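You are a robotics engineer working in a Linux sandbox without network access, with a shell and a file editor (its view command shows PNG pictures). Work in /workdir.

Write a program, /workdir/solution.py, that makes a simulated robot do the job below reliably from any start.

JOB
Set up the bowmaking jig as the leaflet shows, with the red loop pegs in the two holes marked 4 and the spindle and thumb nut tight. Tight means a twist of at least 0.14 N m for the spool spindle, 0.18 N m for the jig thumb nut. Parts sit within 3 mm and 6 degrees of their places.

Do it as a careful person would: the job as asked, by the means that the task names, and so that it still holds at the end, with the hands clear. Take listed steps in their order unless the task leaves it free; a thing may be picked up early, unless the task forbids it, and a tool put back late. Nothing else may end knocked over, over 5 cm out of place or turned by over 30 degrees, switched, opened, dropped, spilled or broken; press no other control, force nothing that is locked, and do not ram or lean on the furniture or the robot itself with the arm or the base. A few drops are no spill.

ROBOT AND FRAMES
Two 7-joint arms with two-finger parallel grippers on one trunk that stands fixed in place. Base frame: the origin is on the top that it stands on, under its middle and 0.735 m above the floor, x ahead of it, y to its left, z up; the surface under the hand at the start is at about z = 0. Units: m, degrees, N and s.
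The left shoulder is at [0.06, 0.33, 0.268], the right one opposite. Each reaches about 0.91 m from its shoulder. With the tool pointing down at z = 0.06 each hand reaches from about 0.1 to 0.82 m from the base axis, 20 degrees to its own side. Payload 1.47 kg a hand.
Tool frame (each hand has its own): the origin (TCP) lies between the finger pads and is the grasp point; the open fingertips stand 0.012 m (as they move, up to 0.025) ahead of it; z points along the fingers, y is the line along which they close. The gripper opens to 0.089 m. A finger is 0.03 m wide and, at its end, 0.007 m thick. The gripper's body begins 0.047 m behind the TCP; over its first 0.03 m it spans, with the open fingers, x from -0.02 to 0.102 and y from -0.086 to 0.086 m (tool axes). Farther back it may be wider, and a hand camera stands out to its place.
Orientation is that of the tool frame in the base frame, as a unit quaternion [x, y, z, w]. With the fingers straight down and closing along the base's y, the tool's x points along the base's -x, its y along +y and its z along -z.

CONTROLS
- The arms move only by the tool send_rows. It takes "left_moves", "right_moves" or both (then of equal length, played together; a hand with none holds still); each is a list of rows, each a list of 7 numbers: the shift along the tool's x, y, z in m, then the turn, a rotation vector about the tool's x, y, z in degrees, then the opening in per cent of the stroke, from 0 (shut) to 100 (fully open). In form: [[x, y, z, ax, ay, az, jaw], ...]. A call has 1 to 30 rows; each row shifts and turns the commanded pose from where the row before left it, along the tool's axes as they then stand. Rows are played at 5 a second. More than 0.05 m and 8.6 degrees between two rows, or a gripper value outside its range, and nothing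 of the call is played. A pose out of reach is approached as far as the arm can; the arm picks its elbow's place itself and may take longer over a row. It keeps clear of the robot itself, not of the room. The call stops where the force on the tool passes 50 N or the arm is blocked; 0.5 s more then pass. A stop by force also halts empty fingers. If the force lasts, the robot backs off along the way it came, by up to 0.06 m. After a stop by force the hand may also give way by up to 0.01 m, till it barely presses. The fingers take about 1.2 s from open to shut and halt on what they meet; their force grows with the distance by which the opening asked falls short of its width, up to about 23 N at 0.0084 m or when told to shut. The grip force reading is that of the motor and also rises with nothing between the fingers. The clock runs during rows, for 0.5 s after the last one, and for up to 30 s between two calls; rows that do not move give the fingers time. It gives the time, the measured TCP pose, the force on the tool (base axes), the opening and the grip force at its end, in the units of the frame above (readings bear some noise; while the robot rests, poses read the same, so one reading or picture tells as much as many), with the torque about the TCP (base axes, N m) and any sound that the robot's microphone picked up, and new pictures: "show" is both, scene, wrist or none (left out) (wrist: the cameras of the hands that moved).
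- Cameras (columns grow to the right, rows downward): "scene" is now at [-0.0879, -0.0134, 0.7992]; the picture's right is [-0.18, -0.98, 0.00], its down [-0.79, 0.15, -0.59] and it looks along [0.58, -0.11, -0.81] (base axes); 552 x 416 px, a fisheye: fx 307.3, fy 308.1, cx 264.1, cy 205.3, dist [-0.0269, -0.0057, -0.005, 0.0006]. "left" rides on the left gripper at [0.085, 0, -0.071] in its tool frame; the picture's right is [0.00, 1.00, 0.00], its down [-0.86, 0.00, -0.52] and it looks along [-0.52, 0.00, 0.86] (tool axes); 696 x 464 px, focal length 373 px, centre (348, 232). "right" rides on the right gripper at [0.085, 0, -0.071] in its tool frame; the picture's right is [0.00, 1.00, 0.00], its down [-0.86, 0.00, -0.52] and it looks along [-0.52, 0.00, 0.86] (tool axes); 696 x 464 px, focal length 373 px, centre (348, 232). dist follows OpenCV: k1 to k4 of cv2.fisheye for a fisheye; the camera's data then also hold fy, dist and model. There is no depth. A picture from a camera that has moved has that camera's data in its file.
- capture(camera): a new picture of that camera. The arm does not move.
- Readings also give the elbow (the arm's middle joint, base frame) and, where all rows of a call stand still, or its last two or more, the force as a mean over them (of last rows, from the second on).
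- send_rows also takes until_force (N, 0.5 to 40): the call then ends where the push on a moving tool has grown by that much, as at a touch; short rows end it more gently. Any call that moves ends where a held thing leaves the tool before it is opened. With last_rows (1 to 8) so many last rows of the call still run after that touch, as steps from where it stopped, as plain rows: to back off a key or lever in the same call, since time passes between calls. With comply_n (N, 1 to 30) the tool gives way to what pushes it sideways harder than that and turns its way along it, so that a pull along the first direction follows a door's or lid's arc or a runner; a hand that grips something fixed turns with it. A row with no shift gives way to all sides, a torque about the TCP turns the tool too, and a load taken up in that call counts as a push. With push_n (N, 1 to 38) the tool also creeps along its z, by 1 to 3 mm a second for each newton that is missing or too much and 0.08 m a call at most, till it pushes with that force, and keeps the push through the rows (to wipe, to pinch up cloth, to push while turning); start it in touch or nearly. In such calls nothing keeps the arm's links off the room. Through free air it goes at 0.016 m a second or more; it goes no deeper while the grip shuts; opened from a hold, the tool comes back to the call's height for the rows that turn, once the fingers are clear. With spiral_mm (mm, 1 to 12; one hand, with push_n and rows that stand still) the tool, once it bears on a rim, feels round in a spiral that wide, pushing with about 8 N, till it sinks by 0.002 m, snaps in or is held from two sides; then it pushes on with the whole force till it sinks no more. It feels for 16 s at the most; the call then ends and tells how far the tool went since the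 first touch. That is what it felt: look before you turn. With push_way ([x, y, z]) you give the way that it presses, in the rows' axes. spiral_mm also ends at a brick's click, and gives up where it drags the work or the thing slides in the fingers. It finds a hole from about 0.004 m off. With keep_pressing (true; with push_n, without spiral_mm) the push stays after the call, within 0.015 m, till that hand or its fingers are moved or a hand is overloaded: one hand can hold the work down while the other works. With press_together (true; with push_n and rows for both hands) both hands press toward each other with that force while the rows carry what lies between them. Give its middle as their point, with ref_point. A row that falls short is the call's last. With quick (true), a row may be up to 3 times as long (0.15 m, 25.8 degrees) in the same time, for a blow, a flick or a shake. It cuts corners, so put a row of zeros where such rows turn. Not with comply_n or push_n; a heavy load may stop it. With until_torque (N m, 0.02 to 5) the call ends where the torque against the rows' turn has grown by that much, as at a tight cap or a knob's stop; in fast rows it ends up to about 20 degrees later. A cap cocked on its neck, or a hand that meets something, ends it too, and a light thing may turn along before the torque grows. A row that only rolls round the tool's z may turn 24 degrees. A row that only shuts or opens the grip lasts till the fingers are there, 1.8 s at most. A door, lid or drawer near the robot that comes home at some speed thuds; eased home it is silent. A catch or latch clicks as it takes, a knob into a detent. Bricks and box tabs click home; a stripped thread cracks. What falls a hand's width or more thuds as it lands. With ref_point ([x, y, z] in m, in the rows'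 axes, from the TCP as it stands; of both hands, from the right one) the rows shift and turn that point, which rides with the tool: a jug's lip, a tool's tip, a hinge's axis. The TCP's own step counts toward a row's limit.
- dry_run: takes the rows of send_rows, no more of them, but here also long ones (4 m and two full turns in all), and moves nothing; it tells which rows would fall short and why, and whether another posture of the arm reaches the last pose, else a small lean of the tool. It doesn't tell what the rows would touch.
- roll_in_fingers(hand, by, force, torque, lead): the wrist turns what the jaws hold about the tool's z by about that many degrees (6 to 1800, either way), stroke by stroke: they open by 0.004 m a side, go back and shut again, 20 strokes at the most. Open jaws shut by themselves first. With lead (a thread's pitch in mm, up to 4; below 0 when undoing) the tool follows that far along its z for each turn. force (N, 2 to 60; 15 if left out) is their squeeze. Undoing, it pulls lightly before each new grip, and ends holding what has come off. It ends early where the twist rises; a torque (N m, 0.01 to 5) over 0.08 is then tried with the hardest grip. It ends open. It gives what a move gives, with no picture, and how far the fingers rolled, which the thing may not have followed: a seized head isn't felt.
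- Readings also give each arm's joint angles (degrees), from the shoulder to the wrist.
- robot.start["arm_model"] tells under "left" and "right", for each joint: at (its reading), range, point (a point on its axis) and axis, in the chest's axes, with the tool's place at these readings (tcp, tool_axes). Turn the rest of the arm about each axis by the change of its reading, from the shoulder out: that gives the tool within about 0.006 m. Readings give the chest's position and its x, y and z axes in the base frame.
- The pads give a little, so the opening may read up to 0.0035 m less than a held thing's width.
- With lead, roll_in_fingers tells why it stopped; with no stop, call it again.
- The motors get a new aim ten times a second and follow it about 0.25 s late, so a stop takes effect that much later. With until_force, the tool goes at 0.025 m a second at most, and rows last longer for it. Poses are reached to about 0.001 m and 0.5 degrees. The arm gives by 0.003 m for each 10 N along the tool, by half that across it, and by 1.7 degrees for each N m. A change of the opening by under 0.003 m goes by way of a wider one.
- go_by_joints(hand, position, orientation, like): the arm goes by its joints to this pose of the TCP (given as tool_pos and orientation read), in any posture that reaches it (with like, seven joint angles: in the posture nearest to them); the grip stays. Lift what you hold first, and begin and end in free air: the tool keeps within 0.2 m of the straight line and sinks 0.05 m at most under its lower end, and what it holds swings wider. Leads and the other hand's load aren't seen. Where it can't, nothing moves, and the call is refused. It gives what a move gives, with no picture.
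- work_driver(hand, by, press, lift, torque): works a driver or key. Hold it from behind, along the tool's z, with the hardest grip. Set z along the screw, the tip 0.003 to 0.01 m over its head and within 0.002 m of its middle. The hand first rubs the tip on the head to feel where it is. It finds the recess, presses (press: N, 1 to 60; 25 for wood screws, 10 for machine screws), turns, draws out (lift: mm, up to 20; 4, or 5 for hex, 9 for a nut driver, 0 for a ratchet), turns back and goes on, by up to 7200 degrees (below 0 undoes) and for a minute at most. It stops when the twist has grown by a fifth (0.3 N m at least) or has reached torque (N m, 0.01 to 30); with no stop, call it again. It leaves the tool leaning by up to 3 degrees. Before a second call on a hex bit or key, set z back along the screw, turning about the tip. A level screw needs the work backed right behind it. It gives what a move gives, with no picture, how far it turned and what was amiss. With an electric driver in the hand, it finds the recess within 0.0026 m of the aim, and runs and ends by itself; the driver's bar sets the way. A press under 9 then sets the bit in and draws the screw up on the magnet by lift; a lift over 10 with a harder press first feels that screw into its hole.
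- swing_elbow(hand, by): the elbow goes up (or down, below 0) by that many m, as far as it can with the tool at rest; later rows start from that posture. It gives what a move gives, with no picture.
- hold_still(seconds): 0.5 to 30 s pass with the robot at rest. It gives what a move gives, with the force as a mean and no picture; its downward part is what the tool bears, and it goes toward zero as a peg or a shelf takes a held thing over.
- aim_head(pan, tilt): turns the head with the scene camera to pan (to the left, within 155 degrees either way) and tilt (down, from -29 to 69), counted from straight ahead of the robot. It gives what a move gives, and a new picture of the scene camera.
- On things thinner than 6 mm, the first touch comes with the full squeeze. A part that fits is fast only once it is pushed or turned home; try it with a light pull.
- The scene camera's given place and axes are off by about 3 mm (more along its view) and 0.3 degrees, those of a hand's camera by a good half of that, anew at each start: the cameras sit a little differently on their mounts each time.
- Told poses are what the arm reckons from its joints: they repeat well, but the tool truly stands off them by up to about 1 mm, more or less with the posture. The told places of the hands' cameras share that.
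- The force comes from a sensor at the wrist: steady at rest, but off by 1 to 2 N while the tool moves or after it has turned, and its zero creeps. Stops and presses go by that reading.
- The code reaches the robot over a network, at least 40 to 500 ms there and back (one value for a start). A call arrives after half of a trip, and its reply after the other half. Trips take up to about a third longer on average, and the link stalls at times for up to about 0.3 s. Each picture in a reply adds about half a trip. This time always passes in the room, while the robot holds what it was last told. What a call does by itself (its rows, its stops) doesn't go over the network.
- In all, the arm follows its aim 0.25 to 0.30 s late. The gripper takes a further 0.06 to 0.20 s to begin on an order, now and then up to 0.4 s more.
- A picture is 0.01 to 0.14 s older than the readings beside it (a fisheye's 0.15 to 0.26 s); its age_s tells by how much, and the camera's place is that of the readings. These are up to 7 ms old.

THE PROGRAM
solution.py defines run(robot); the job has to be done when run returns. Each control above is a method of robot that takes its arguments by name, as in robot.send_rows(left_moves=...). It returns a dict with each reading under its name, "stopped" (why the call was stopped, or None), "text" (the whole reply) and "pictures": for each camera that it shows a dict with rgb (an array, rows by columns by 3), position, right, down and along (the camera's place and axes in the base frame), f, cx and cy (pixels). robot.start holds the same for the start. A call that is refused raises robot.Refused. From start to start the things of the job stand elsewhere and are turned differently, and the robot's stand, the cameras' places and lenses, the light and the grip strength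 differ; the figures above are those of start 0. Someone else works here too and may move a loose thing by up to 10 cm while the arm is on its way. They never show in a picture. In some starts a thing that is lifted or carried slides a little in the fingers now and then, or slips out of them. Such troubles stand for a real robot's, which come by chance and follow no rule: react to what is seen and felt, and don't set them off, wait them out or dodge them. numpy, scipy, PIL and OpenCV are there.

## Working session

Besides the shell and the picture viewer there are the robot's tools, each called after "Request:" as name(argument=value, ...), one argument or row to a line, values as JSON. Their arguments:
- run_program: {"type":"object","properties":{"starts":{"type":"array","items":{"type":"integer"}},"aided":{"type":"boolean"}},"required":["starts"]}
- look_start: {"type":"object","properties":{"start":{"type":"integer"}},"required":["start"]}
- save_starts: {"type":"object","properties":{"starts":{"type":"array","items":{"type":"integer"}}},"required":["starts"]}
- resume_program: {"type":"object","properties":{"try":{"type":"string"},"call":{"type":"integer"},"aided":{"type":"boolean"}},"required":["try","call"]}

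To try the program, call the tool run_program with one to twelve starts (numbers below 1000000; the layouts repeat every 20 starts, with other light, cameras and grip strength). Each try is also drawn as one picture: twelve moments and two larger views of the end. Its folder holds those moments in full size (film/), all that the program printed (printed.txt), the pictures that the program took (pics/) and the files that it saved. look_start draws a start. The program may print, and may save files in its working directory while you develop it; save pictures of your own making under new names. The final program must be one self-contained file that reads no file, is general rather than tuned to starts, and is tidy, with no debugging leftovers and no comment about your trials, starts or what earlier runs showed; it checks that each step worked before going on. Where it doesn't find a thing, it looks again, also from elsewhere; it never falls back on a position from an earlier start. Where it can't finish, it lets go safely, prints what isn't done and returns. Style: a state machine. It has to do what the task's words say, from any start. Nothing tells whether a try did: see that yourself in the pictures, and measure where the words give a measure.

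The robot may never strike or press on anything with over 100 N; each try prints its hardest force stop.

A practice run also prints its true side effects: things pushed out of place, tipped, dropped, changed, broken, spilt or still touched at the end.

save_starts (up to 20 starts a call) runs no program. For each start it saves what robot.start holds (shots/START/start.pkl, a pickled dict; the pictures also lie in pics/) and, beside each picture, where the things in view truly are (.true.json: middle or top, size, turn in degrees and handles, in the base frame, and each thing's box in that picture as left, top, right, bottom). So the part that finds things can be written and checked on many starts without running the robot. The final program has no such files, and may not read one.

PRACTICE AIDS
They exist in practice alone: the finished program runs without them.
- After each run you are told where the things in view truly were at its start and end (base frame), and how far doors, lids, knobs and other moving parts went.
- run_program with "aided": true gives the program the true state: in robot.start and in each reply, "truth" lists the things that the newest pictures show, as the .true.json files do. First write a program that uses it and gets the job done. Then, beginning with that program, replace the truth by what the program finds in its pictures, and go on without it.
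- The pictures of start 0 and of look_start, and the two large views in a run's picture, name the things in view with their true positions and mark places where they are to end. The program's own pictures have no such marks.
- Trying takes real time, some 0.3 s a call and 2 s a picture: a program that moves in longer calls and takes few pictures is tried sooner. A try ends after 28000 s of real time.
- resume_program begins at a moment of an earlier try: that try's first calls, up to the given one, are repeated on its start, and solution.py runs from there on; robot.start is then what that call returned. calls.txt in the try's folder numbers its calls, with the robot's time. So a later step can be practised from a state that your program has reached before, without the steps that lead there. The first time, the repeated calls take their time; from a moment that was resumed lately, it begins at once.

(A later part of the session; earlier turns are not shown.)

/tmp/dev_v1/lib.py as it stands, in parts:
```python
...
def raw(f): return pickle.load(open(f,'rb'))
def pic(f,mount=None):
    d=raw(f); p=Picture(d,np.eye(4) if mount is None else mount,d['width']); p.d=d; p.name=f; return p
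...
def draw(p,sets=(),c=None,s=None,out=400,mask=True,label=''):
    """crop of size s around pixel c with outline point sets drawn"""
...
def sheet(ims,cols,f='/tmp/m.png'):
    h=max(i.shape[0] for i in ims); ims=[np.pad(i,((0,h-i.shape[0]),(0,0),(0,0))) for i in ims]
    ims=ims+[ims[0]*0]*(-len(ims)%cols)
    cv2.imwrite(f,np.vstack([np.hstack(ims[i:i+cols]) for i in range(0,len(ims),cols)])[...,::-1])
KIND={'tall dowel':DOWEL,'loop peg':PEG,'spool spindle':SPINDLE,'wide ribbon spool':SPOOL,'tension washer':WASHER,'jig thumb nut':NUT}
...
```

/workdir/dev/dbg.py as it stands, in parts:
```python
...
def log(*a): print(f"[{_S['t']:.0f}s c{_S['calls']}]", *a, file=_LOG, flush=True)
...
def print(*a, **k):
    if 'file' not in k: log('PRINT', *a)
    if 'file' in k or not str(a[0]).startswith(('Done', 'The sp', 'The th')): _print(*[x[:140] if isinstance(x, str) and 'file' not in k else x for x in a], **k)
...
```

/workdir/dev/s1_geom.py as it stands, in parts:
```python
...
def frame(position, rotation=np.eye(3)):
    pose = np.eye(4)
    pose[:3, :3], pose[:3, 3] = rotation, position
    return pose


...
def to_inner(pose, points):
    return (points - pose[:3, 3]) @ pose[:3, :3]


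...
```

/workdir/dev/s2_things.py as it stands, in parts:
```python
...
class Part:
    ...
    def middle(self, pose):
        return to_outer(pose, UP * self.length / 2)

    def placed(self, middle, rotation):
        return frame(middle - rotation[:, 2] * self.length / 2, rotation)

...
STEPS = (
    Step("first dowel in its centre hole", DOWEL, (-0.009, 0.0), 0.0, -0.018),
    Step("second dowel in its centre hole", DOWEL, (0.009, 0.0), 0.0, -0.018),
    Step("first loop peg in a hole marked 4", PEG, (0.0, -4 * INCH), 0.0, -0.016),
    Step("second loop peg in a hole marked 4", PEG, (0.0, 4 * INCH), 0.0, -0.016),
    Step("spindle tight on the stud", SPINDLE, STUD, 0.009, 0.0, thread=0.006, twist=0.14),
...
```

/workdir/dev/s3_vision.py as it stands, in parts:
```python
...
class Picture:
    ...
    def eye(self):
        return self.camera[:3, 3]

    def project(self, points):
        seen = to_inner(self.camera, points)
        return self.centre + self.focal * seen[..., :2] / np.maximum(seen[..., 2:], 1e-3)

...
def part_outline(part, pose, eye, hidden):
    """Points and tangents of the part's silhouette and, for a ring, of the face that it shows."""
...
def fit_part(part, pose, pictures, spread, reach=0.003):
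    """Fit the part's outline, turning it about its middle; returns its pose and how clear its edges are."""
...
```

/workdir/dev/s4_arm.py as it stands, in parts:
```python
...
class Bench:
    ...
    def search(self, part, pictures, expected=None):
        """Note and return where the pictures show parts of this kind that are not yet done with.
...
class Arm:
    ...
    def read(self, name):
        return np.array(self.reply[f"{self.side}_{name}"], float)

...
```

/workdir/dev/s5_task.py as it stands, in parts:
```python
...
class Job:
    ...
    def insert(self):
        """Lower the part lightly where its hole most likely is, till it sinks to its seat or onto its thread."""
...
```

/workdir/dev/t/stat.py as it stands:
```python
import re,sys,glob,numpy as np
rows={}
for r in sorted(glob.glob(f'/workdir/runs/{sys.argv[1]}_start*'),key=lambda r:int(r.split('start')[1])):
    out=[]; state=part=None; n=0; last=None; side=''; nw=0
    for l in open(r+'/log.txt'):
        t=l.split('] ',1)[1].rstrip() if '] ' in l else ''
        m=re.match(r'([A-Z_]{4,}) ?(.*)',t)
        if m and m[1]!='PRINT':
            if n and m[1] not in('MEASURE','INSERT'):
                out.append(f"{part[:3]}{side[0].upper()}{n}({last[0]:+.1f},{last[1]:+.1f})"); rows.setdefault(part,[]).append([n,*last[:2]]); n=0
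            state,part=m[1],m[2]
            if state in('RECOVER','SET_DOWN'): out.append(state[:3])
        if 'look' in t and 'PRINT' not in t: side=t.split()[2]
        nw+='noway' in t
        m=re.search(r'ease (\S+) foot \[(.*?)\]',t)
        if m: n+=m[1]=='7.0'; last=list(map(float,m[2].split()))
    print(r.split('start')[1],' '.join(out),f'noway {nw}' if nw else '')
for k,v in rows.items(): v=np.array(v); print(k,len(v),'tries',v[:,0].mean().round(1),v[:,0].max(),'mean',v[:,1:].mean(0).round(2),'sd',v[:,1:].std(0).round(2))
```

```bash
cd /workdir; python3 dev/t/stat.py 016; n=$(grep -n "slipped" runs/016_start41/log.txt | head -1 | cut -d: -f1); sed -n "$((n-12)),\$p" runs/016_start41/log.txt | grep -v "look p.* 0.32 *\]" | grep -v "travelled\|roll" | cut -c1-200 | head -100
```

```text
17 dowL1(+0.5,-0.3) dowL1(-0.1,-0.0) looR1(-0.4,+0.4) looL1(+0.3,+0.0) spiR1(-0.3,-0.3) SET spoL1(+0.7,+0.1) wasR1(-0.7,+0.5) thuR1(-0.5,-0.1) noway 9
18 REC dowL1(+0.7,-0.2) REC SET dowL1(-0.6,-0.2) looL1(-0.3,+0.1) looL1(-0.3,-0.2) spiR1(-0.4,-0.5) spoL1(+0.8,-0.4) wasR1(+0.5,-0.6) thuR1(-0.4,-0.9) 
24 dowL1(+0.3,+0.2) dowL1(+0.7,-0.0) looR1(-0.4,+0.7) looL1(-0.3,-0.0) SET spiR1(-0.1,-0.4) spoR1(+0.6,+0.0) SET wasL1(+0.1,+0.0) SET thuL1(+0.1,+0.0) noway 24
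25 dowL1(+0.8,-0.0) dowL1(+0.6,-0.3) looR1(+0.2,-0.2) looL1(+0.5,+0.2) spiR1(-0.0,-1.0) SET spoL1(+0.5,-0.1) wasR1(-0.6,+0.1) REC thuR1(-0.2,-0.6) 
26 dowL1(+0.1,-0.1) dowL1(+0.3,+0.1) looR1(+0.6,-0.9) looL1(-0.1,-0.4) SET REC REC REC spiR24(+1.4,-1.1) REC spiR1(-0.5,-0.7) spoR2(-0.4,-1.3) wasR1(+0.3,-0.3) thuL1(-0.4,-0.8) noway 4
28 dowL1(-0.1,-0.2) dowL1(+0.7,-0.1) looL1(+0.0,-0.2) looL1(+0.1,+0.1) spiR1(-0.4,-0.3) spoR1(+0.5,+0.2) SET REC wasR1(-0.3,+0.2) REC thuR1(-0.2,-0.0) 
39 dowL1(-0.3,+0.4) dowL1(+0.3,+0.4) looR1(+0.4,-0.1) looL1(-0.5,-0.2) spiR1(-0.5,-0.3) spoR1(+0.1,-0.1) wasL1(-0.4,-0.2) SET thuR1(-0.4,-0.8) 
41 dowL1(-1.3,+0.4) dowL1(+0.5,+0.1) looR1(-0.3,-0.1) looL1(+0.0,+0.3) spiR1(-0.6,-0.5) REC spoR1(+0.6,-0.0) REC REC SET wasL1(-0.2,+0.2) REC thuL1(+0.3,-0.0) noway 14
44 dowL1(-0.4,-0.3) dowL1(+0.2,+0.0) looR1(-0.5,-0.2) looL1(-0.6,+0.3) SET spiR1(-0.6,-0.3) spoR2(-0.7,+0.3) SET wasL1(+0.3,-0.7) SET thuL1(-0.4,-0.3) noway 26
53 dowL1(-0.2,+0.3) dowL1(-0.7,+0.5) looR1(-0.0,+0.4) looL1(+0.6,+0.1) spiR1(+0.0,+0.1) spoR1(+0.5,-0.0) wasL1(+0.0,-0.4) thuR1(-0.2,+0.0) 
dowel 20 tries 1.0 1.0 mean [0.1  0.03] sd [0.54 0.25]
loop peg 20 tries 1.0 1.0 mean [-0.05  0.01] sd [0.37 0.34]
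spindle 11 tries 3.1 24.0 mean [-0.18 -0.48] sd [0.54 0.33]
spool 10 tries 1.2 2.0 mean [ 0.32 -0.13] sd [0.47 0.43]
washer 10 tries 1.0 1.0 mean [-0.1  -0.12] sd [0.38 0.37]
thumb nut 10 tries 1.0 1.0 mean [-0.23 -0.35] sd [0.24 0.36]
[724s c311]   look p045 right [ 0.368 -0.491  0.218] J [-28 -23   0 141   0  62  18]
[730s c315]   look p046 right [ 0.343 -0.415  0.156] J [ -7 -30  -9 157  -6  53 -56]
[730s c315]   search spool [0.54] ['[ 0.319 -0.438  0.03 ] t0 e-t [-0.7 -0.4  0.3] tilt 0'] 1.4s
[730s c315] APPROACH spool
[730s c315]   plan ('right', 'yaw -30 tilt 0', 'grip', [0.0, 0.0, 9.0], True, [0.379, -0.205, 0.05], 'yaw -0 tilt 0') 1.8s
[738s c317] PICK spool
[739s c319]   look p047 right [ 0.32  -0.438  0.088] J [-23 -22   0 165   0  38   7]
[739s c319]   search spool [0.51] ['[ 0.319 -0.438  0.03 ] t0 e-t [-0.5 -0.2  0.3] tilt 0'] 2.4s
[753s c327]   shut 0.0564 23.9
[756s c329] MEASURE spool
[760s c331] PRINT MEASURE: the part slipped out of the fingers
[760s c331] RECOVER spool
[763s c333] SURVEY spool
[795s c360] TAKE_STOCK spool
[795s c360]   search spool [0.54] ['[ 0.346 -0.394  0.031] t0 e-t [-0.2 -0.4  1.4] tilt 0'] 5.3s
[795s c360]   search washer [0.56] ['[ 0.173 -0.293  0.015] t0 e-t [-0.4 -0.7  1.1] tilt 0'] 4.0s
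[795s c360]   search thumb nut [0.6] ['[ 0.264 -0.282  0.015] t0 e-t [-0.6 -0.6  0.4] tilt 0'] 3.5s
[795s c360] CHOOSE spool
[795s c360]   plan ('right', 'yaw -15 tilt 0', 'grip', [0.0, 0.0, 9.0], True, [0.379, -0.205, 0.05], 'yaw 30 tilt 0') 2.1s
[815s c361] LOCATE spool
[820s c366]   look p056 right [ 0.396 -0.445  0.217] J [-19 -22   0 140   0  61  26]
[827s c370]   look p057 right [ 0.37  -0.37   0.156] J [  1 -26  -8 154  -5  52 -48]
[827s c370]   search spool [0.53] ['[ 0.346 -0.394  0.03 ] t0 e-t [-0.4 -0.3  0.5] tilt 0'] 1.3s
[827s c370] APPROACH spool
[827s c370]   plan ('right', 'yaw -15 tilt 0', 'grip', [0.0, 0.0, 9.0], True, [0.379, -0.205, 0.05], 'yaw 30 tilt 0') 2.0s
[834s c372] PICK spool
[836s c374]   look p058 right [ 0.346 -0.394  0.087] J [-12 -20  -1 163   0  37   3]
[836s c374]   search spool [0.52] ['[ 0.346 -0.394  0.03 ] t0 e-t [-0.2 -0.1  0.3] tilt 0'] 2.1s
[846s c378]   shut 0.0571 24.6
[848s c380] MEASURE spool
[859s c384]   look p059 right [ 0.383 -0.213  0.171] J [ 10 -21  10 147   4  53 -14]
[859s c384]   jig 0.64 [379.7 -19.7  36. ] -0.25
[865s c386]   touch [ 0.   0.2 12.4] z 0.1461 foot [ 5.  -8.2 75.4] F [-0.5 -0.2  0.5]
[867s c389]   look p060 right [ 0.384 -0.213  0.149] J [ 10 -18  10 149   5  49 -14]
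[867s c389]   held [-0.7 -0.6 34.9] lean 1.2 e-t [-0.6  0.4  0.2] tilt 1
[867s c389]   jig 0.65 [379.4 -19.9  36. ] -0.26
[867s c389] INSERT spool
[877s c395]   ease 7.0 foot [-0.1 -0.3 70. ] F [ 0.   0.  -0.2] 
[889s c397]   ease 59.0 foot [ 0.6 -0.  14.7] F [-0.1  0.1  0.3] stop
[890s c398] CHECK spool
[898s c406]   look p061 right [ 0.41  -0.174  0.213] J [ 24 -16   0 136   0  59 -21]
[898s c406]   jig 0.62 [379.8 -19.8  36. ] -0.23
[898s c406]   seated spool True q 0.57 [ 0.2 -0.3 -0. ] e-t [-0.9  0.2  0. ] tilt 0
[898s c406] PRINT Done: spool on the spindle.
[898s c406] CHOOSE washer
[898s c406]   plan ('left', 'yaw 15 tilt 0', 'grip', [0.0, 0.0, 22.0], True, [0.38, -0.205, 0.092], 'yaw 0 tilt 0') 0.4s
[905s c409] LOCATE washer
[912s c415]   look p062 left [ 0.255 -0.21   0.176] J [ 65  19   1 103  17  54 101]
[912s c416]   objection [ 0.202 -0.31   0.141] yaw -30 tilt 0 8 (row 4: the arm would meet the other arm; short by 0.005 m and 3.0 deg
[912s c417]   objection [ 0.202 -0.31   0.141] yaw -30 tilt 0 13 (row 8: the arm would meet the other arm; short by 0.003 m and 4.0 deg
[912s c418]   objection [ 0.202 -0.31   0.141] yaw -30 tilt 0 13 (row 8: the arm would meet the other arm; short by 0.013 m and 2.0 deg
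[912s c418]   noway left hand would fall short: row 8, 9, 10, 11, 12, 
[912s c419]   objection [ 0.206 -0.302  0.141] yaw -15 tilt 0 11 (row 7: the arm would meet the other arm; short by 0.012 m and 7.0 deg
[912s c420]   objection [ 0.206 -0.302  0.141] yaw -15 tilt 0 11 (row 7: the arm would meet the other arm; short by 0.003 m and 3.0 deg
[912s c421]   objection [ 0.206 -0.302  0.141] yaw -15 tilt 0 11 (row 6: the arm would meet the other arm; short by 0.011 m and 6.0 deg
[912s c421]   noway left hand would fall short: row 6, 7, 8, 9, 10, 11
[920s c425]   look p063 left [ 0.238 -0.293  0.128] J [64 46  9 67  8 73 67]
[920s c425]   search washer [0.61] ['[ 0.172 -0.292  0.013] t0 e-t [-0.5 -0.3 -1.1] tilt 0'] 0.7s
[920s c425] APPROACH washer
[920s c425]   plan ('left', 'yaw 15 tilt 0', 'grip', [0.0, 0.0, 22.0], True, [0.38, -0.205, 0.092], 'yaw 0 tilt 0') 0.3s
[920s c426]   objection [ 0.172 -0.292  0.035] yaw 15 tilt 0 8 (row 3: the arm would meet the other arm; short by 0.004 m and 1.0 deg
[920s c427]   objection [ 0.172 -0.292  0.035] yaw 15 tilt 0 8 (row 4: the arm would meet the other arm; short by 0.005 m and 1.0 deg
[920s c428]   objection [ 0.172 -0.292  0.035] yaw 15 tilt 0 8 (row 3: the arm would meet the other arm; short by 0.018 m and 9.0 deg
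[920s c428]   noway left hand would fall short: row 3, 4, 5, 6, 7, 8 (
[920s c428]   plan ('left', 'yaw 45 tilt 0', 'grip', [-11.0, -0.0, 22.0], False, [0.26, -0.04, 0.009], 'yaw -60 tilt 0') 0.4s
[920s c429]   objection [ 0.18  -0.285  0.035] yaw 45 tilt 0 10 (row 5: the arm would meet the other arm; short by 0.007 m and 3.0 deg
[920s c430]   objection [ 0.18  -0.285  0.035] yaw 45 tilt 0 10 (row 6: the arm would meet the other arm; short by 0.011 m and 12.0 de
[920s c431]   objection [ 0.18  -0.285  0.035] yaw 45 tilt 0 10 (row 3: the arm would meet the other arm; short by 0.009 m and 9.0 deg
[920s c431]   noway left hand would fall short: row 3, 4, 5, 6, 7, 8, 
[920s c431]   plan ('left', 'yaw -15 tilt 15', 'grip', [11.0, -0.0, 23.0], False, [0.261, -0.041, 0.013], 'yaw -60 tilt 0') 0.3s
[920s c432]   objection [ 0.168 -0.291  0.038] yaw -15 tilt 15 8 (row 5: the arm would meet the other arm; short by 0.02 m and 3.0 degr
[920s c433]   objection [ 0.168 -0.291  0.038] yaw -15 tilt 15 8 (row 5: the arm would meet the other arm; short by 0.018 m and 5.0 deg
[920s c434]   objection [ 0.168 -0.291  0.038] yaw -15 tilt 15 8 (row 5: the arm would meet the other arm; short by 0.01 m and 1.0 degr
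[920s c434]   noway left hand would fall short: row 5, 6 (row 5: the a
[920s c434]   plan None 0.2s
[920s c434] CHOOSE washer
[920s c434]   plan None 0.5s
[920s c434] PRINT CHOOSE: the washer cannot be gripped where it is
[920s c434] RECOVER washer
[925s c435] SURVEY washer
[956s c461] TAKE_STOCK washer
[956s c461]   search washer [0.58, 0.13] ['[ 0.172 -0.293  0.013] t0 e-t [-0.7 -0.7 -0.7] tilt 0'] 7.5s
[956s c461]   search thumb nut [0.61] ['[ 0.264 -0.282  0.015] t0 e-t [-0.6 -0.8  0.2] tilt 0'] 3.3s
[956s c461] CHOOSE washer
[956s c461]   plan ('left', 'yaw 15 tilt 0', 'grip', [0.0, 0.0, 22.0], True, [0.38, -0.205, 0.092], 'yaw 0 tilt 0') 0.4s
[974s c463] LOCATE washer
[983s c469]   look p072 left [ 0.254 -0.212  0.174] J [ 65  19   1 103  17  54 101]
[983s c470]   objection [ 0.202 -0.31   0.139] yaw -30 tilt 0 8 (row 4: the arm would meet the other arm; short by 0.005 m and 3.0 deg
[983s c471]   objection [ 0.202 -0.31   0.139] yaw -30 tilt 0 13 (row 8: the arm would meet the other arm; short by 0.003 m and 4.0 deg
[983s c472]   objection [ 0.202 -0.31   0.139] yaw -30 tilt 0 13 (row 7: the arm would meet the other arm; short by 0.003 m and 2.0 deg
[983s c472]   noway left hand would fall short: row 7, 8, 9, 10, 11, 1
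[983s c473]   objection [ 0.206 -0.302  0.139] yaw -15 tilt 0 11 (row 6: the arm would meet the other arm; short by 0.003 m and 2.0 deg
[983s c474]   objection [ 0.206 -0.302  0.139] yaw -15 tilt 0 11 (row 7: the arm would meet the other arm; short by 0.003 m and 4.0 deg
[983s c475]   objection [ 0.206 -0.302  0.139] yaw -15 tilt 0 11 (row 6: the arm would meet the other arm; short by 0.012 m and 7.0 deg
[983s c475]   noway left hand would fall short: row 6, 7, 8, 9, 10, 11
[990s c479]   look p073 left [ 0.238 -0.292  0.125] J [64 46  9 67  8 73 67]
[990s c479]   search washer [0.61] ['[ 0.173 -0.292  0.013] t0 e-t [-0.4 -0.3 -1. ] tilt 0'] 0.9s
[990s c479] APPROACH washer
[990s c479]   plan ('left', 'yaw 15 tilt 0', 'grip', [0.0, 0.0, 22.0], True, [0.38, -0.205, 0.092], 'yaw 0 tilt 0') 0.4s
[990s c480]   objection [ 0.173 -0.292  0.035] yaw 15 tilt 0 8 (row 3: the arm would meet the other arm; short by 0.004 m and 1.0 deg
```

```bash
cd /workdir; cat > dev/t/lg.sh <<'E'
#!/bin/bash
# lg.sh RUN FROM TO : condensed log between call numbers
awk -v a=$2 -v b=$3 '{c=$2; gsub(/[c\]]/,"",c); if (c+0>=a && c+0<=b) print}' /workdir/runs/$1/log.txt | grep -v "look p.* 0.32 *\]" | grep -v "travelled\|roll\|noway" | awk '/objection/{k=$4$5$6$7$8$9; if(k==p) next; p=k} {print}' | sed 's/the arm would meet//; s/  */ /g' | cut -c1-${4:-170}
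E
chmod +x dev/t/lg.sh; dev/t/lg.sh 016_start41 488 640 | head -50; echo; echo ==== 26; dev/t/lg.sh 016_start26 255 520 | grep -v "ease 7" | head -90
```

```text
[990s c488] objection [ 0.168 -0.291 0.038] yaw -15 tilt 15 8 (row 5: the other arm; short by 0.01 m and 1.0 degr
[990s c488] plan None 0.4s
[990s c488] CHOOSE washer
[990s c488] plan None 0.7s
[990s c488] PRINT CHOOSE: the washer cannot be gripped where it is
[990s c488] RECOVER washer
[996s c489] SURVEY washer
[1022s c512] look p080 right [ 0.28 -0.27 0.319] J [ 21 -65 0 151 -6 80 21]
[1026s c515] look p081 right [ 0.36 -0.081 0.319] J [ 44 -26 2 130 -11 66 49]
[1026s c515] TAKE_STOCK washer
[1026s c515] search washer [0.57, 0.39] ['[ 0.172 -0.293 0.013] t0 e-t [-0.7 -1. -1.1] tilt 0'] 5.2s
[1026s c515] search thumb nut [0.6] ['[ 0.264 -0.282 0.015] t0 e-t [-0.8 -0.9 0.2] tilt 0'] 2.8s
[1026s c515] CHOOSE washer
[1026s c515] plan ('left', 'yaw 15 tilt 0', 'grip', [0.0, 0.0, 22.0], True, [0.38, -0.205, 0.092], 'yaw 0 tilt 0') 0.3s
[1041s c517] LOCATE washer
[1050s c523] look p082 left [ 0.255 -0.212 0.174] J [ 65 20 0 103 17 54 100]
[1050s c524] objection [ 0.202 -0.31 0.138] yaw -30 tilt 0 8 (row 4: the other arm; short by 0.005 m and 3.0 deg
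[1050s c527] objection [ 0.206 -0.302 0.138] yaw -15 tilt 0 11 (row 6: the other arm; short by 0.003 m and 2.0 deg
[1057s c533] look p083 left [ 0.238 -0.293 0.126] J [64 46 8 67 8 72 67]
[1057s c533] search washer [0.62] ['[ 0.173 -0.292 0.013] t0 e-t [-0.2 -0.1 -0.8] tilt 0'] 0.9s
[1057s c533] APPROACH washer
[1057s c533] plan ('left', 'yaw 15 tilt 0', 'grip', [0.0, 0.0, 22.0], True, [0.38, -0.205, 0.092], 'yaw 0 tilt 0') 0.4s
[1057s c534] objection [ 0.173 -0.292 0.035] yaw 15 tilt 0 8 (row 3: the other arm; short by 0.004 m and 1.0 deg
[1057s c536] plan ('left', 'yaw 45 tilt 0', 'grip', [-11.0, -0.0, 22.0], False, [0.26, -0.04, 0.009], 'yaw -60 tilt 0') 0.3s
[1057s c537] objection [ 0.181 -0.284 0.035] yaw 45 tilt 0 10 (row 5: the other arm; short by 0.007 m and 3.0 deg
[1057s c539] plan ('left', 'yaw -15 tilt 30', 'grip', [11.0, -0.0, 23.0], False, [0.261, -0.042, 0.017], 'yaw -60 tilt 0') 0.4s
[1064s c541] PICK washer
[1066s c543] look p084 left [ 0.176 -0.293 0.061] J [63 60 15 56 12 81 54]
[1066s c543] search washer [0.58] ['[ 0.173 -0.292 0.013] t0 e-t [ 0. -0. -0.7] tilt 0'] 1.2s
[1073s c547] shut 0.0329 25.1
[1076s c549] SET_DOWN washer
[1097s c555] touch [ 0.6 -1.1 6.8] z 0.0438 foot [-118.1 161.9 -19.8] F [-0.2 -0.5 0.5]
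[1100s c557] CHOOSE washer
[1100s c557] plan ('left', 'yaw -60 tilt 30', 'grip', [-0.0, 0.0, 22.0], False, [0.24, -0.12, 0.009], 'yaw -60 tilt 0') 0.9s
[1100s c557] LOCATE washer
[1109s c564] look p085 left [0.311 0.01 0.207] J [ 47 -11 5 132 1 58 96]
[1116s c568] look p086 left [ 0.285 -0.064 0.146] J [ 52 3 8 128 -1 50 16]
[1116s c568] search washer [0.63] ['[ 0.262 -0.045 0.013] t0 e-t [-0.1 -0.5 -1. ] tilt 0'] 0.7s
[1116s c568] APPROACH washer
[1116s c568] plan ('left', 'yaw -60 tilt 0', 'grip', [0.0, 0.0, 22.0], True, [0.38, -0.205, 0.092], 'yaw 0 tilt 0') 0.3s
[1122s c570] PICK washer
[1123s c572] look p087 left [ 0.261 -0.045 0.056] J [ 57 9 5 138 -1 33 3]
[1123s c572] search washer [0.62] ['[ 0.262 -0.045 0.013] t0 e-t [-0. -0.5 -0.9] tilt 0'] 1.5s
[1135s c580] shut 0.0324 25.0
[1137s c582] MEASURE washer
[1150s c587] look p088 left [ 0.38 -0.216 0.162] J [61 35 -1 78 1 66 59]
[1150s c587] jig 0.84 [379.5 -20.1 35.9] -0.11
[1156s c589] touch [-0. 0.1 11.7] z 0.1372 foot [-0.1 -9.9 74.7] F [-0.1 0.3 0.7]
[1158s c592] look p089 left [ 0.379 -0.215 0.14 ] J [61 36 -1 81 1 63 59]
[1158s c592] held [-0.6 -0.3 26.2] lean -2.0 e-t [-0.6 -0. -0.4] tilt 0

==== 26
[484s c259] look p040 left [ 0.063 -0.155 0.134] J [ 66 11 24 121 -6 49 -131]
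[484s c259] search spindle [0.57] ['[ 0.088 -0.181 0.01 ] t101 e-t [-0.1 1.1 -0.6] tilt 101'] 0.9s
[484s c259] APPROACH spindle
[484s c259] plan ('left', 'yaw -4 tilt 56', 'grip', [-11.0, 0.0, 21.0], False, [0.241, -0.008, 0.009], 'yaw -90 tilt 45') 0.3s
[484s c260] objection [ 0.072 -0.18 0.03 ] yaw -4 tilt 56 14 (row 7: the other arm; short by 0.0 m and 3.0 degre
[509s c267] PICK spindle
[510s c269] look p041 left [ 0.073 -0.178 0.063] J [ 81 41 34 107 -73 88 148]
[510s c269] search spindle [0.56] ['[ 0.088 -0.181 0.01 ] t101 e-t [-0.1 1.1 -0.6] tilt 101'] 1.9s
[524s c277] shut 0.0116 27.6
[526s c279] SET_DOWN spindle
[526s c280] objection [ 0.241 -0.031 0.058] yaw -90 tilt 45 10 (row 4: the other arm; short by 0.024 m and 14.0 de
[526s c282] PRINT SET_DOWN: left hand would fall short: row 2, 3, 4, 5, 6, 7, 8, 9, 10, 11, 12 (row 2: the other arm; short by 0.019 m and 22.0 degrees; another posture o
[526s c282] RECOVER spindle
[526s c283] objection [ 0.261 -0.051 0.058] yaw -90 tilt 45 10 (row 4: the other arm; short by 0.032 m and 19.0 de
[526s c285] PRINT RECOVER: left hand would fall short: row 2, 3, 4, 5, 6, 7, 8, 9, 10, 11, 12 (row 2: the other arm; short by 0.022 m and 25.0 degrees; another posture of
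[526s c285] RECOVER spindle
[526s c286] objection [ 0.241 -0.071 0.058] yaw -90 tilt 45 10 (row 4: the other arm; short by 0.026 m and 18.0 de
[526s c288] PRINT RECOVER: left hand would fall short: row 2, 3, 4, 5, 6, 7, 8, 9, 10, 11, 12 (row 2: the other arm; short by 0.019 m and 24.0 degrees; another posture of
[526s c288] RECOVER spindle
[541s c291] ELBOW [0.1629, 0.4551, 0.5179] [111.6, -34.8, -72.0, 167.3, -34.9, -4.8, 159.9]
[549s c294] touch [ 0.6 -0.2 8. ] z 0.0578 foot [-139. 105.7 -26.8] F [0. 0.4 0.6]
[555s c298] ELBOW [0.133, 0.506, 0.4972] [99.7, -45.2, -53.5, 165.0, -26.1, 11.2, 159.1]
[555s c298] SURVEY spindle
[589s c325] TAKE_STOCK spindle
[589s c325] search spindle [0.6] ['[ 0.242 -0.045 0.047] t0 e-t [-0.1 2.8 0.4] tilt 0'] 6.0s
[589s c325] search spool [0.54] ['[ 0.356 -0.273 0.03 ] t0 e-t [ 0.9 1.7 -0.2] tilt 0'] 5.4s
[589s c325] search washer [0.61] ['[0.265 0.234 0.014] t0 e-t [0.1 1.6 0. ] tilt 0'] 4.1s
[589s c325] search thumb nut [0.52] ['[ 0.241 -0.217 0.015] t0 e-t [ 0.4 2. -0.1] tilt 0'] 2.2s
[589s c325] CHOOSE spindle
[589s c325] plan ('right', 'yaw 60 tilt 0', 'grip', [0.0, 0.0, 12.0], True, [0.381, -0.153, 0.036], 'yaw -0 tilt 0') 1.6s
[589s c325] LOCATE spindle
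[616s c330] look p050 right [0.292 0.005 0.232] J [ 54 -12 1 129 0 63 10]
[622s c334] look p051 right [ 0.267 -0.07 0.173] J [ 40 -24 12 149 6 54 92]
[622s c334] search spindle [0.58] ['[ 0.242 -0.046 0.047] t0 e-t [-0.2 2.1 0.2] tilt 0'] 1.0s
[622s c334] APPROACH spindle
[622s c334] plan ('right', 'yaw 60 tilt 0', 'grip', [0.0, 0.0, 12.0], True, [0.381, -0.153, 0.036], 'yaw -0 tilt 0') 1.5s
[629s c336] PICK spindle
[630s c338] look p052 right [ 0.242 -0.046 0.123] J [ 58 -16 -1 152 0 44 -2]
[630s c338] search spindle [0.53] ['[ 0.242 -0.046 0.047] t0 e-t [0.1 2. 0.5] tilt 0'] 1.9s
[645s c346] shut 0.012 27.8
[647s c348] MEASURE spindle
[658s c353] look p053 right [ 0.38 -0.164 0.124] J [ 36 -12 -9 148 -2 44 30]
[658s c353] jig 0.65 [381.1 31.8 36.1] -0.26
[664s c355] touch [-0. -0.7 13.3] z 0.0997 foot [ 0.3 -10.9 10.3] F [0.1 0.2 0.1]
[666s c358] look p054 right [ 0.38 -0.164 0.103] J [ 36 -9 -9 149 -2 40 29]
[666s c358] held [ 0.3 0.1 54.7] lean 0.3 e-t [ 2.5 0. -0.5] tilt 0
[666s c358] jig 0.63 [381. 31.9 36.1] -0.31
[666s c358] INSERT spindle
[688s c372] ease 5.7 foot [ 0. -0.2 8.7] F [ 0.9 -0.5 2.8] 
[700s c380] ease 5.6 foot [-0.9 -0.5 8.6] F [-0.3 -0.4 0.7] stop
[713s c388] ease 5.7 foot [-0.1 -0.9 8.7] F [-0.4 -0.1 0.8] stop
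[714s c389] MEASURE spindle
[718s c394] look p055 right [ 0.38 -0.163 0.124] J [ 35 -12 -8 148 -3 43 30]
[718s c394] jig 0.65 [380.9 31.9 36.1] -0.27
[724s c396] touch [ 0.4 0.3 11.7] z 0.0994 foot [ 0.4 -10. 8.7] F [-0.2 -0.3 0.3]
[726s c399] look p056 right [ 0.38 -0.163 0.102] J [ 35 -9 -8 149 -3 39 30]
[726s c399] held [ 0.3 0.2 54.4] lean 0.6 e-t [2.6 0. 0.5] tilt 1
[726s c399] jig 0.65 [381.3 32.2 36.1] -0.28
[726s c399] INSERT spindle
[764s c427] MEASURE spindle
[768s c432] look p057 right [ 0.38 -0.163 0.125] J [ 35 -12 -7 148 -2 43 30]
[768s c432] jig 0.64 [381.5 32.1 36.1] -0.29
[774s c434] touch [ 0.4 0.6 11.9] z 0.0993 foot [ 0.7 -9.5 8.9] F [ 0. -0.1 0.3]
[776s c437] look p058 right [ 0.38 -0.162 0.102] J [ 34 -9 -7 150 -2 38 30]
[776s c437] held [ 0.7 0.3 54.3] lean 0.3 e-t [ 2.9 0.2 -0.5] tilt 1
[776s c437] jig 0.65 [381.1 32.3 36.1] -0.3
[776s c437] INSERT spindle
[815s c464] MEASURE spindle
[819s c469] look p059 right [ 0.379 -0.162 0.125] J [ 34 -12 -6 148 -2 44 30]
[819s c469] jig 0.64 [381.3 32. 36.1] -0.31
[825s c471] touch [-0. -0.3 12.1] z 0.0994 foot [ -0.3 -10.1 9.1] F [ 0.3 -0.1 0.1]
[827s c474] look p060 right [ 0.379 -0.163 0.102] J [ 34 -9 -6 150 -1 39 29]
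[827s c474] held [ 1.1 0.6 54.4] lean 0.4 e-t [ 3.6 -0.2 0.3] tilt 0
[827s c474] jig 0.65 [381.7 32. 36.1] -0.33
[827s c474] INSERT spindle
[864s c499] MEASURE spindle
[868s c504] look p061 right [ 0.378 -0.162 0.124] J [ 33 -12 -5 149 -2 43 30]
[868s c504] jig 0.65 [381.5 32.2 36.1] -0.33
[874s c506] touch [ 0.4 -0.3 12.1] z 0.0995 foot [ 0.5 -10.3 9.1] F [-0.1 -0.4 0.4]
[876s c509] look p062 right [ 0.379 -0.163 0.102] J [ 33 -9 -5 150 -2 39 29]
[876s c509] held [ 1.3 0.8 54.5] lean -0.3 e-t [ 3.3 -0.4 -0.5] tilt 1
[876s c509] jig 0.63 [381.4 31.9 36.1] -0.29
[876s c509] INSERT spindle
```

```bash
cd /workdir; dev/t/lg.sh 016_start26 535 640 | grep -v "ease 7\|search\|INSERT\|MEASURE" | head -30; cat > /tmp/v.py <<'E'
import sys; sys.path.insert(0,'/workdir/dev')
from lib import *
ims=[]
for n in map(int,sys.argv[2:]):
    f=f'/workdir/runs/{sys.argv[1]}/p{n:03}.pkl'; d=raw(f); p=pic(f,d['mount']); part=STEPS[d['step']].part
    pose=d['tool']@d['held']; seen,c=fit_part(part,pose,[p],[0.0015,0.0008,0.0002,0.3,2,0],0.002)
    t=[t for t in d['truth'] if KIND.get(t['name']) is part]; tp=[part.placed(np.array(x['centre']),np.eye(3)) for x in t]
    print(n,c,[(x['centre'],x['tilt']) for x in t],part.middle(seen).round(4),d['width'])
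    o=lambda q:part_outline(part,q,p.eye,0)[0]
    ims.append(draw(p,[],p.project(pose[:3,3]),190,500,label=str(n))); ims.append(draw(p,[o(seen)]+[o(x) for x in tp],p.project(pose[:3,3]),190,500))
sheet(ims,4)
E
python3 /tmp/v.py 016_start26 54 60
```

```text
[923s c543] look p063 right [ 0.379 -0.162 0.124] J [ 32 -12 -5 148 -1 44 28]
[923s c543] jig 0.65 [381. 31.9 36.1] -0.34
[930s c545] touch [ 1.1 0.3 11.9] z 0.0994 foot [ 1.2 -9.8 8.9] F [ 0.3 -0.2 0.5]
[932s c548] look p064 right [ 0.38 -0.162 0.102] J [ 32 -8 -4 149 -1 40 29]
[932s c548] held [ 1.8 0.6 54.4] lean -1.1 e-t [ 2.9 -0.9 -0.5] tilt 0
[932s c548] jig 0.65 [381.3 32.2 36.1] -0.34
[970s c576] RECOVER spindle
[985s c582] touch [-0. 0.1 8.2] z 0.0636 foot [ 80.4 -135.8 -26.8] F [-0.2 -0.2 0.6]
[991s c586] SURVEY spindle
[1024s c613] TAKE_STOCK spindle
[1024s c613] CHOOSE spindle
[1024s c613] plan ('right', 'yaw 0 tilt 0', 'grip', [0.0, 0.0, 12.0], True, [0.38, -0.153, 0.036], 'yaw 30 tilt 0') 2.4s
[1053s c614] LOCATE spindle
[1059s c619] look p073 right [ 0.507 -0.337 0.232] J [ -4 -4 3 121 0 63 45]
[1065s c623] look p074 right [ 0.482 -0.262 0.173] J [ 4 -4 5 131 0 53 -36]
[1065s c623] APPROACH spindle
[1065s c623] plan ('right', 'yaw 0 tilt 0', 'grip', [0.0, 0.0, 12.0], True, [0.38, -0.153, 0.036], 'yaw 30 tilt 0') 1.5s
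[1071s c625] PICK spindle
[1072s c627] look p075 right [ 0.457 -0.286 0.123] J [ 2 -4 5 140 1 44 6]
[1087s c635] shut 0.012 28.1
54 0.22820658204270358 [([0.378, -0.164, 0.086], 0)] [ 0.3805 -0.164   0.0855] 0.012
60 0.2775920038292712 [([0.377, -0.163, 0.085], 0)] [ 0.3806 -0.1632  0.0853] 0.012
```

View /tmp/m.png

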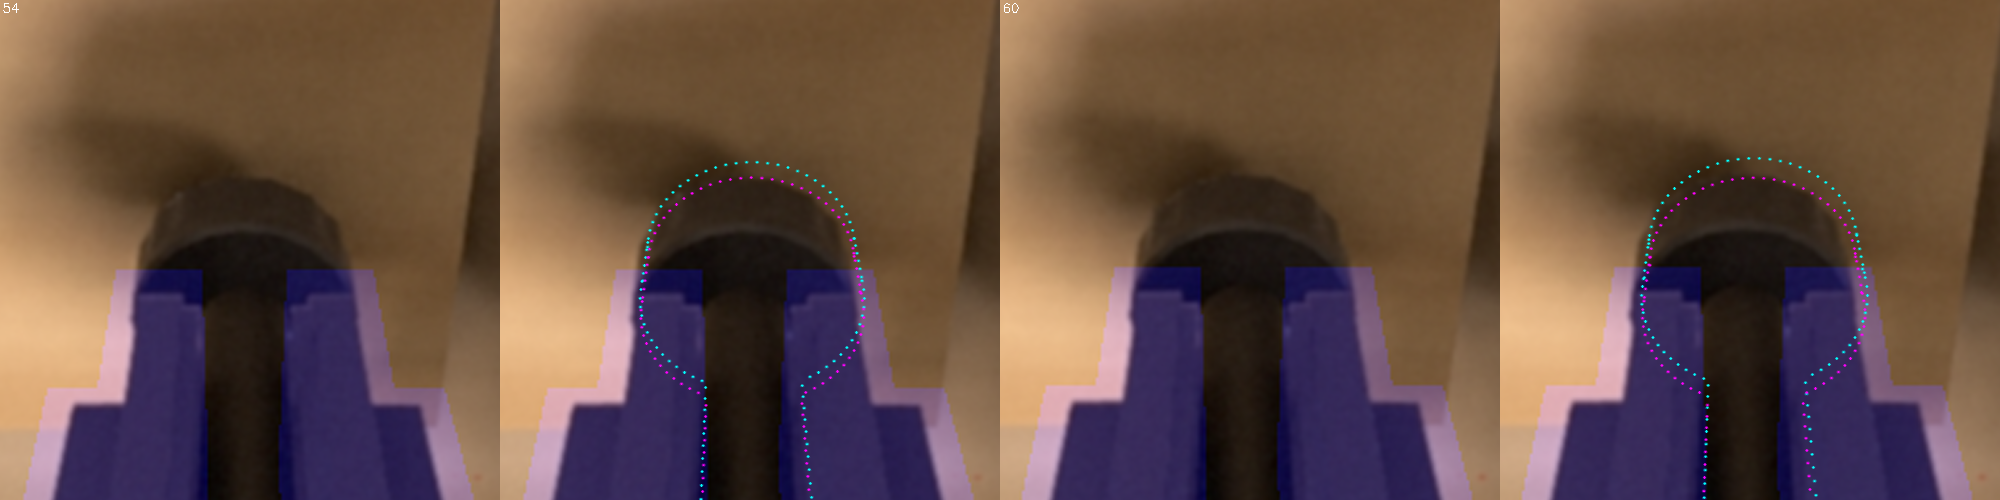

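```bash
cd /workdir/dev; cat > t/held.py <<'E'
import sys,re; sys.path.insert(0,'/workdir/dev')
from lib import *
R={}
for r in sorted(glob.glob('/workdir/runs/01[356]_start*')):
    L=open(r+'/log.txt').read().split('\n')
    for a,b in zip(L,L[1:]):
        if ']   held' in b and 'look' in a:
            f=r+'/'+re.search(r'look (p\d+)',a)[1]+'.pkl'; d=raw(f); p=pic(f,d['mount']); part=STEPS[d['step']].part
            pose=d['tool']@d['held']; sp=[0.0015,0.0008,0.0002,0.3,2,0]
            fits=[fit_part(part,pose@frame([x,0,0]),[p],sp,0.002) for x in (0,-0.002,0.002,-0.004,0.004)]
            best=max(fits,key=lambda x:x[1]); dd=(best[0]-fits[0][0])[:3,3]*1000
            R.setdefault(part.name,[]).append((fits[0][1],*(to_inner(pose,best[0][:3,3])*1000)[:2]))
            if np.linalg.norm(dd)>0.4:
                t=[t for t in d['truth'] if KIND.get(t['name']) is part]; m=part.middle(best[0])
                t=min(t,key=lambda t:np.linalg.norm(t['centre']-m))['centre'] if t else m*np.nan
                print(f[-20:],part.name,np.round([x[1] for x in fits],2),'moved',dd.round(1),'e-t new',((m-t)*1000).round(1))
for k,v in R.items(): v=np.array(v); print(k,len(v),'clar',np.percentile(v[:,0],[0,10,50,90]).round(2),'dx',np.percentile(v[:,1],[0,10,50,90,100]).round(1),'dy',np.percentile(v[:,2],[0,50,100]).round(1))
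E
python3 t/held.py
```

```text
013_start16/p058.pkl washer [0.48 0.51 0.48 0.16 0.3 ] moved [-1.1  0.  -0. ] e-t new [-2.2  0.4  0.4]
013_start19/p041.pkl loop peg [0.27 0.33 0.22 0.27 0.33] moved [1.6 0.2 0. ] e-t new [ 1.7  0.4 -0.4]
013_start19/p044.pkl loop peg [0.35 0.74 0.27 0.28 0.28] moved [1.5 0.9 0. ] e-t new [ 1.   1.6 -0.5]
013_start19/p045.pkl loop peg [0.35 0.36 0.33 0.28 0.32] moved [2.3 0.4 0. ] e-t new [ 1.9  0.9 -0.1]
013_start19/p047.pkl loop peg [0.35 0.37 0.34 0.28 0.36] moved [1.3 0.2 0. ] e-t new [ 1.7  0.6 -0.5]
/013_start2/p061.pkl washer [0.42 0.45 0.39 0.16 0.17] moved [0.6 0.5 0. ] e-t new [2.  0.6 1. ]
013_start21/p016.pkl dowel [0.6  0.57 0.62 0.32 0.56] moved [-2.7  0.2 -0. ] e-t new [-3.8  0.4 -2.1]
013_start21/p017.pkl dowel [0.49 0.54 0.53 0.5  0.57] moved [-2.3 -0.   0. ] e-t new [-5.5  0.6  0.1]
013_start21/p018.pkl dowel [0.48 0.53 0.5  0.47 0.52] moved [ 4.   0.2 -0. ] e-t new [1.  0.9 1.2]
013_start21/p019.pkl dowel [0.54 0.55 0.5  0.51 0.51] moved [3.3 0.2 0. ] e-t new [0.2 1.1 0.1]
013_start21/p020.pkl dowel [0.55 0.55 0.5  0.5  0.51] moved [4.  0.2 0. ] e-t new [-0.1  0.7  0.4]
013_start21/p021.pkl dowel [0.52 0.55 0.54 0.55 0.59] moved [-1.9 -0.   0. ] e-t new [-5.7  1.2  0.1]
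013_start21/p022.pkl dowel [0.52 0.58 0.52 0.58 0.53] moved [ 3.5  0.2 -0. ] e-t new [-0.4  1.4 -0.4]
013_start21/p023.pkl dowel [0.5  0.48 0.55 0.53 0.56] moved [-1.6 -0.   0. ] e-t new [-6.5  0.9  0.1]
013_start21/p024.pkl dowel [0.51 0.55 0.53 0.57 0.54] moved [3.8 0.2 0. ] e-t new [-0.   1.2  0.3]
013_start21/p025.pkl dowel [0.55 0.57 0.56 0.59 0.57] moved [2.6 0.2 0. ] e-t new [-0.4  0.8 -0.1]
013_start21/p027.pkl dowel [0.53 0.51 0.56 0.52 0.57] moved [-4.8 -0.2  0. ] e-t new [-7.5  0.3  0. ]
013_start21/p051.pkl loop peg [0.56 0.59 0.2  0.22 0.18] moved [ 0.5 -0.1  0. ] e-t new [-1.1  0.5  0. ]
013_start27/p049.pkl spool [0.51 0.53 0.47 0.51 0.41] moved [ 0.7 -0.3  0. ] e-t new [-0.3 -1.9 -0.2]
/013_start3/p028.pkl loop peg [0.31 0.23 0.68 0.19 0.31] moved [-1.1 -0.9 -0. ] e-t new [-0.3 -0.5 -0.9]
/013_start3/p039.pkl loop peg [0.32 0.3  0.33 0.29 0.37] moved [-4.8  0.   0. ] e-t new [-5.1  0.5  0.2]
/013_start3/p040.pkl loop peg [0.32 0.7  0.21 0.2  0.29] moved [ 1.3 -0.9 -0. ] e-t new [ 0.4 -0.9 -0.2]
/013_start3/p041.pkl loop peg [0.34 0.34 0.27 0.27 0.31] moved [ 2.  -0.5  0. ] e-t new [ 1.4 -0.2  0. ]
/013_start3/p042.pkl loop peg [0.22 0.72 0.22 0.23 0.27] moved [ 1.6 -1.1 -0. ] e-t new [ 1.5 -0.4  0.4]
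/013_start3/p043.pkl loop peg [0.36 0.36 0.27 0.28 0.31] moved [1.  0.2 0. ] e-t new [ 1.1  0.4 -0.1]
013_start33/p046.pkl spool [0.27 0.36 0.19 0.36 0.21] moved [1.1 0.1 0. ] e-t new [2.1 0.3 5. ]
/013_start6/p017.pkl dowel [0.57 0.52 0.58 0.5  0.52] moved [-4.2 -0.3 -0. ] e-t new [-2.9  0.4 -0.3]
/013_start8/p074.pkl thumb nut [0.51 0.52 0.16 0.55 0.18] moved [0.8 0.3 0. ] e-t new [-0.6  0.5 -0.2]
015_start10/p053.pkl washer [0.44 0.46 0.43 0.24 0.15] moved [ 0.4 -0.1  0. ] e-t new [ 1.5  0.1 -0.6]
015_start10/p059.pkl thumb nut [0.44 0.55 0.44 0.18 0.16] moved [ 0.8 -0.6 -0. ] e-t new [ 1.3 -0.5 -0.4]
015_start14/p029.pkl loop peg [0.23 0.31 0.13 0.22 0.2 ] moved [ 1.9 -0.2  0. ] e-t new [0.9 0.7 0. ]
015_start36/p062.pkl washer [0.51 0.51 0.23 0.51 0.2 ] moved [-0.5  0.   0. ] e-t new [-0.6 -1.1  0.5]
015_start41/p029.pkl loop peg [0.22 0.18 0.26 0.2  0.27] moved [-3.4  0.4 -0. ] e-t new [-8.7  0.5 -0.2]
015_start41/p031.pkl loop peg [0.22 0.15 0.25 0.18 0.24] moved [-1.8  0.1 -0. ] e-t new [-7.6  0.1 -0.1]
015_start41/p035.pkl loop peg [0.23 0.16 0.25 0.14 0.16] moved [-1.7  0.4  0. ] e-t new [-7.6  0.5  0.1]
015_start41/p037.pkl loop peg [0.24 0.15 0.28 0.14 0.19] moved [-1.8  0.4  0. ] e-t new [-7.3 -0.   0.1]
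015_start53/p017.pkl dowel [0.54 0.56 0.55 0.38 0.56] moved [-3.7 -0.3  0. ] e-t new [-5.5 -0.2 -0. ]
/015_start9/p026.pkl dowel [0.   0.   0.   0.13 0.  ] moved [3.3 0.2 0. ] e-t new [ 4.7  0.2 -0.1]
016_start17/p037.pkl loop peg [0.55 0.16 0.58 0.22 0.24] moved [-0.8 -0.  -0. ] e-t new [-0.3  0.2  0.4]
016_start18/p047.pkl dowel [0.58 0.58 0.59 0.59 0.55] moved [ 4.6 -2.4  0. ] e-t new [ 3.3 -2.4  0.2]
016_start18/p077.pkl washer [0.49 0.19 0.51 0.29 0.44] moved [-0.5 -0.  -0. ] e-t new [-0.6  0.3 -0.6]
016_start24/p031.pkl loop peg [0.59 0.6  0.22 0.28 0.26] moved [ 0.7 -0.   0. ] e-t new [1.5 0.7 0.2]
016_start26/p031.pkl loop peg [0.27 0.23 0.37 0.22 0.21] moved [-1.4  0.3 -0. ] e-t new [-1.3  0.8  0.1]
016_start26/p054.pkl spindle [0.23 0.25 0.46 0.25 0.45] moved [-2.5  0.8  0. ] e-t new [-0.1  0.8 -0.5]
016_start26/p056.pkl spindle [0.27 0.24 0.36 0.2  0.29] moved [-2.3  0.8  0. ] e-t new [0.2 0.8 0.5]
016_start26/p060.pkl spindle [0.28 0.21 0.46 0.2  0.31] moved [-2.9  1.3  0. ] e-t new [0.9 1.1 0.3]
016_start26/p083.pkl spool [0.48 0.5  0.44 0.19 0.46] moved [1.  0.4 0.1] e-t new [-0.1  0.9 -0.3]
016_start26/p095.pkl thumb nut [0.55 0.61 0.16 0.51 0.17] moved [ 0.4 -0.   0. ] e-t new [0.3 0.4 0. ]
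016_start41/p106.pkl thumb nut [0.52 0.53 0.52 0.21 0.17] moved [-0.8  0.3 -0. ] e-t new [-1.1 -0.   0.1]
dowel 108 clar [0.   0.53 0.67 0.73] dx [-5.1 -0.4  0.2  1.1  3.8] dy [-1.8 -0.2  1. ]
loop peg 151 clar [0.22 0.34 0.63 0.75] dx [-2.4 -1.   0.2  1.1  5.5] dy [-1.1 -0.1  1.2]
spindle 51 clar [0.23 0.34 0.56 0.62] dx [-2.  -0.9  0.1  1.2  2.7] dy [-0.9 -0.1  1. ]
spool 44 clar [0.27 0.52 0.62 0.66] dx [-1.4 -0.8  0.5  1.3  1.8] dy [-1.2 -0.   1.2]
washer 41 clar [0.36 0.43 0.5  0.53] dx [-2.7 -1.1  0.1  0.9  1.4] dy [-1.2 -0.   1.1]
thumb nut 38 clar [0.42 0.51 0.56 0.59] dx [-1.9 -1.   0.1  0.8  1.4] dy [-0.7 -0.   0.6]
```

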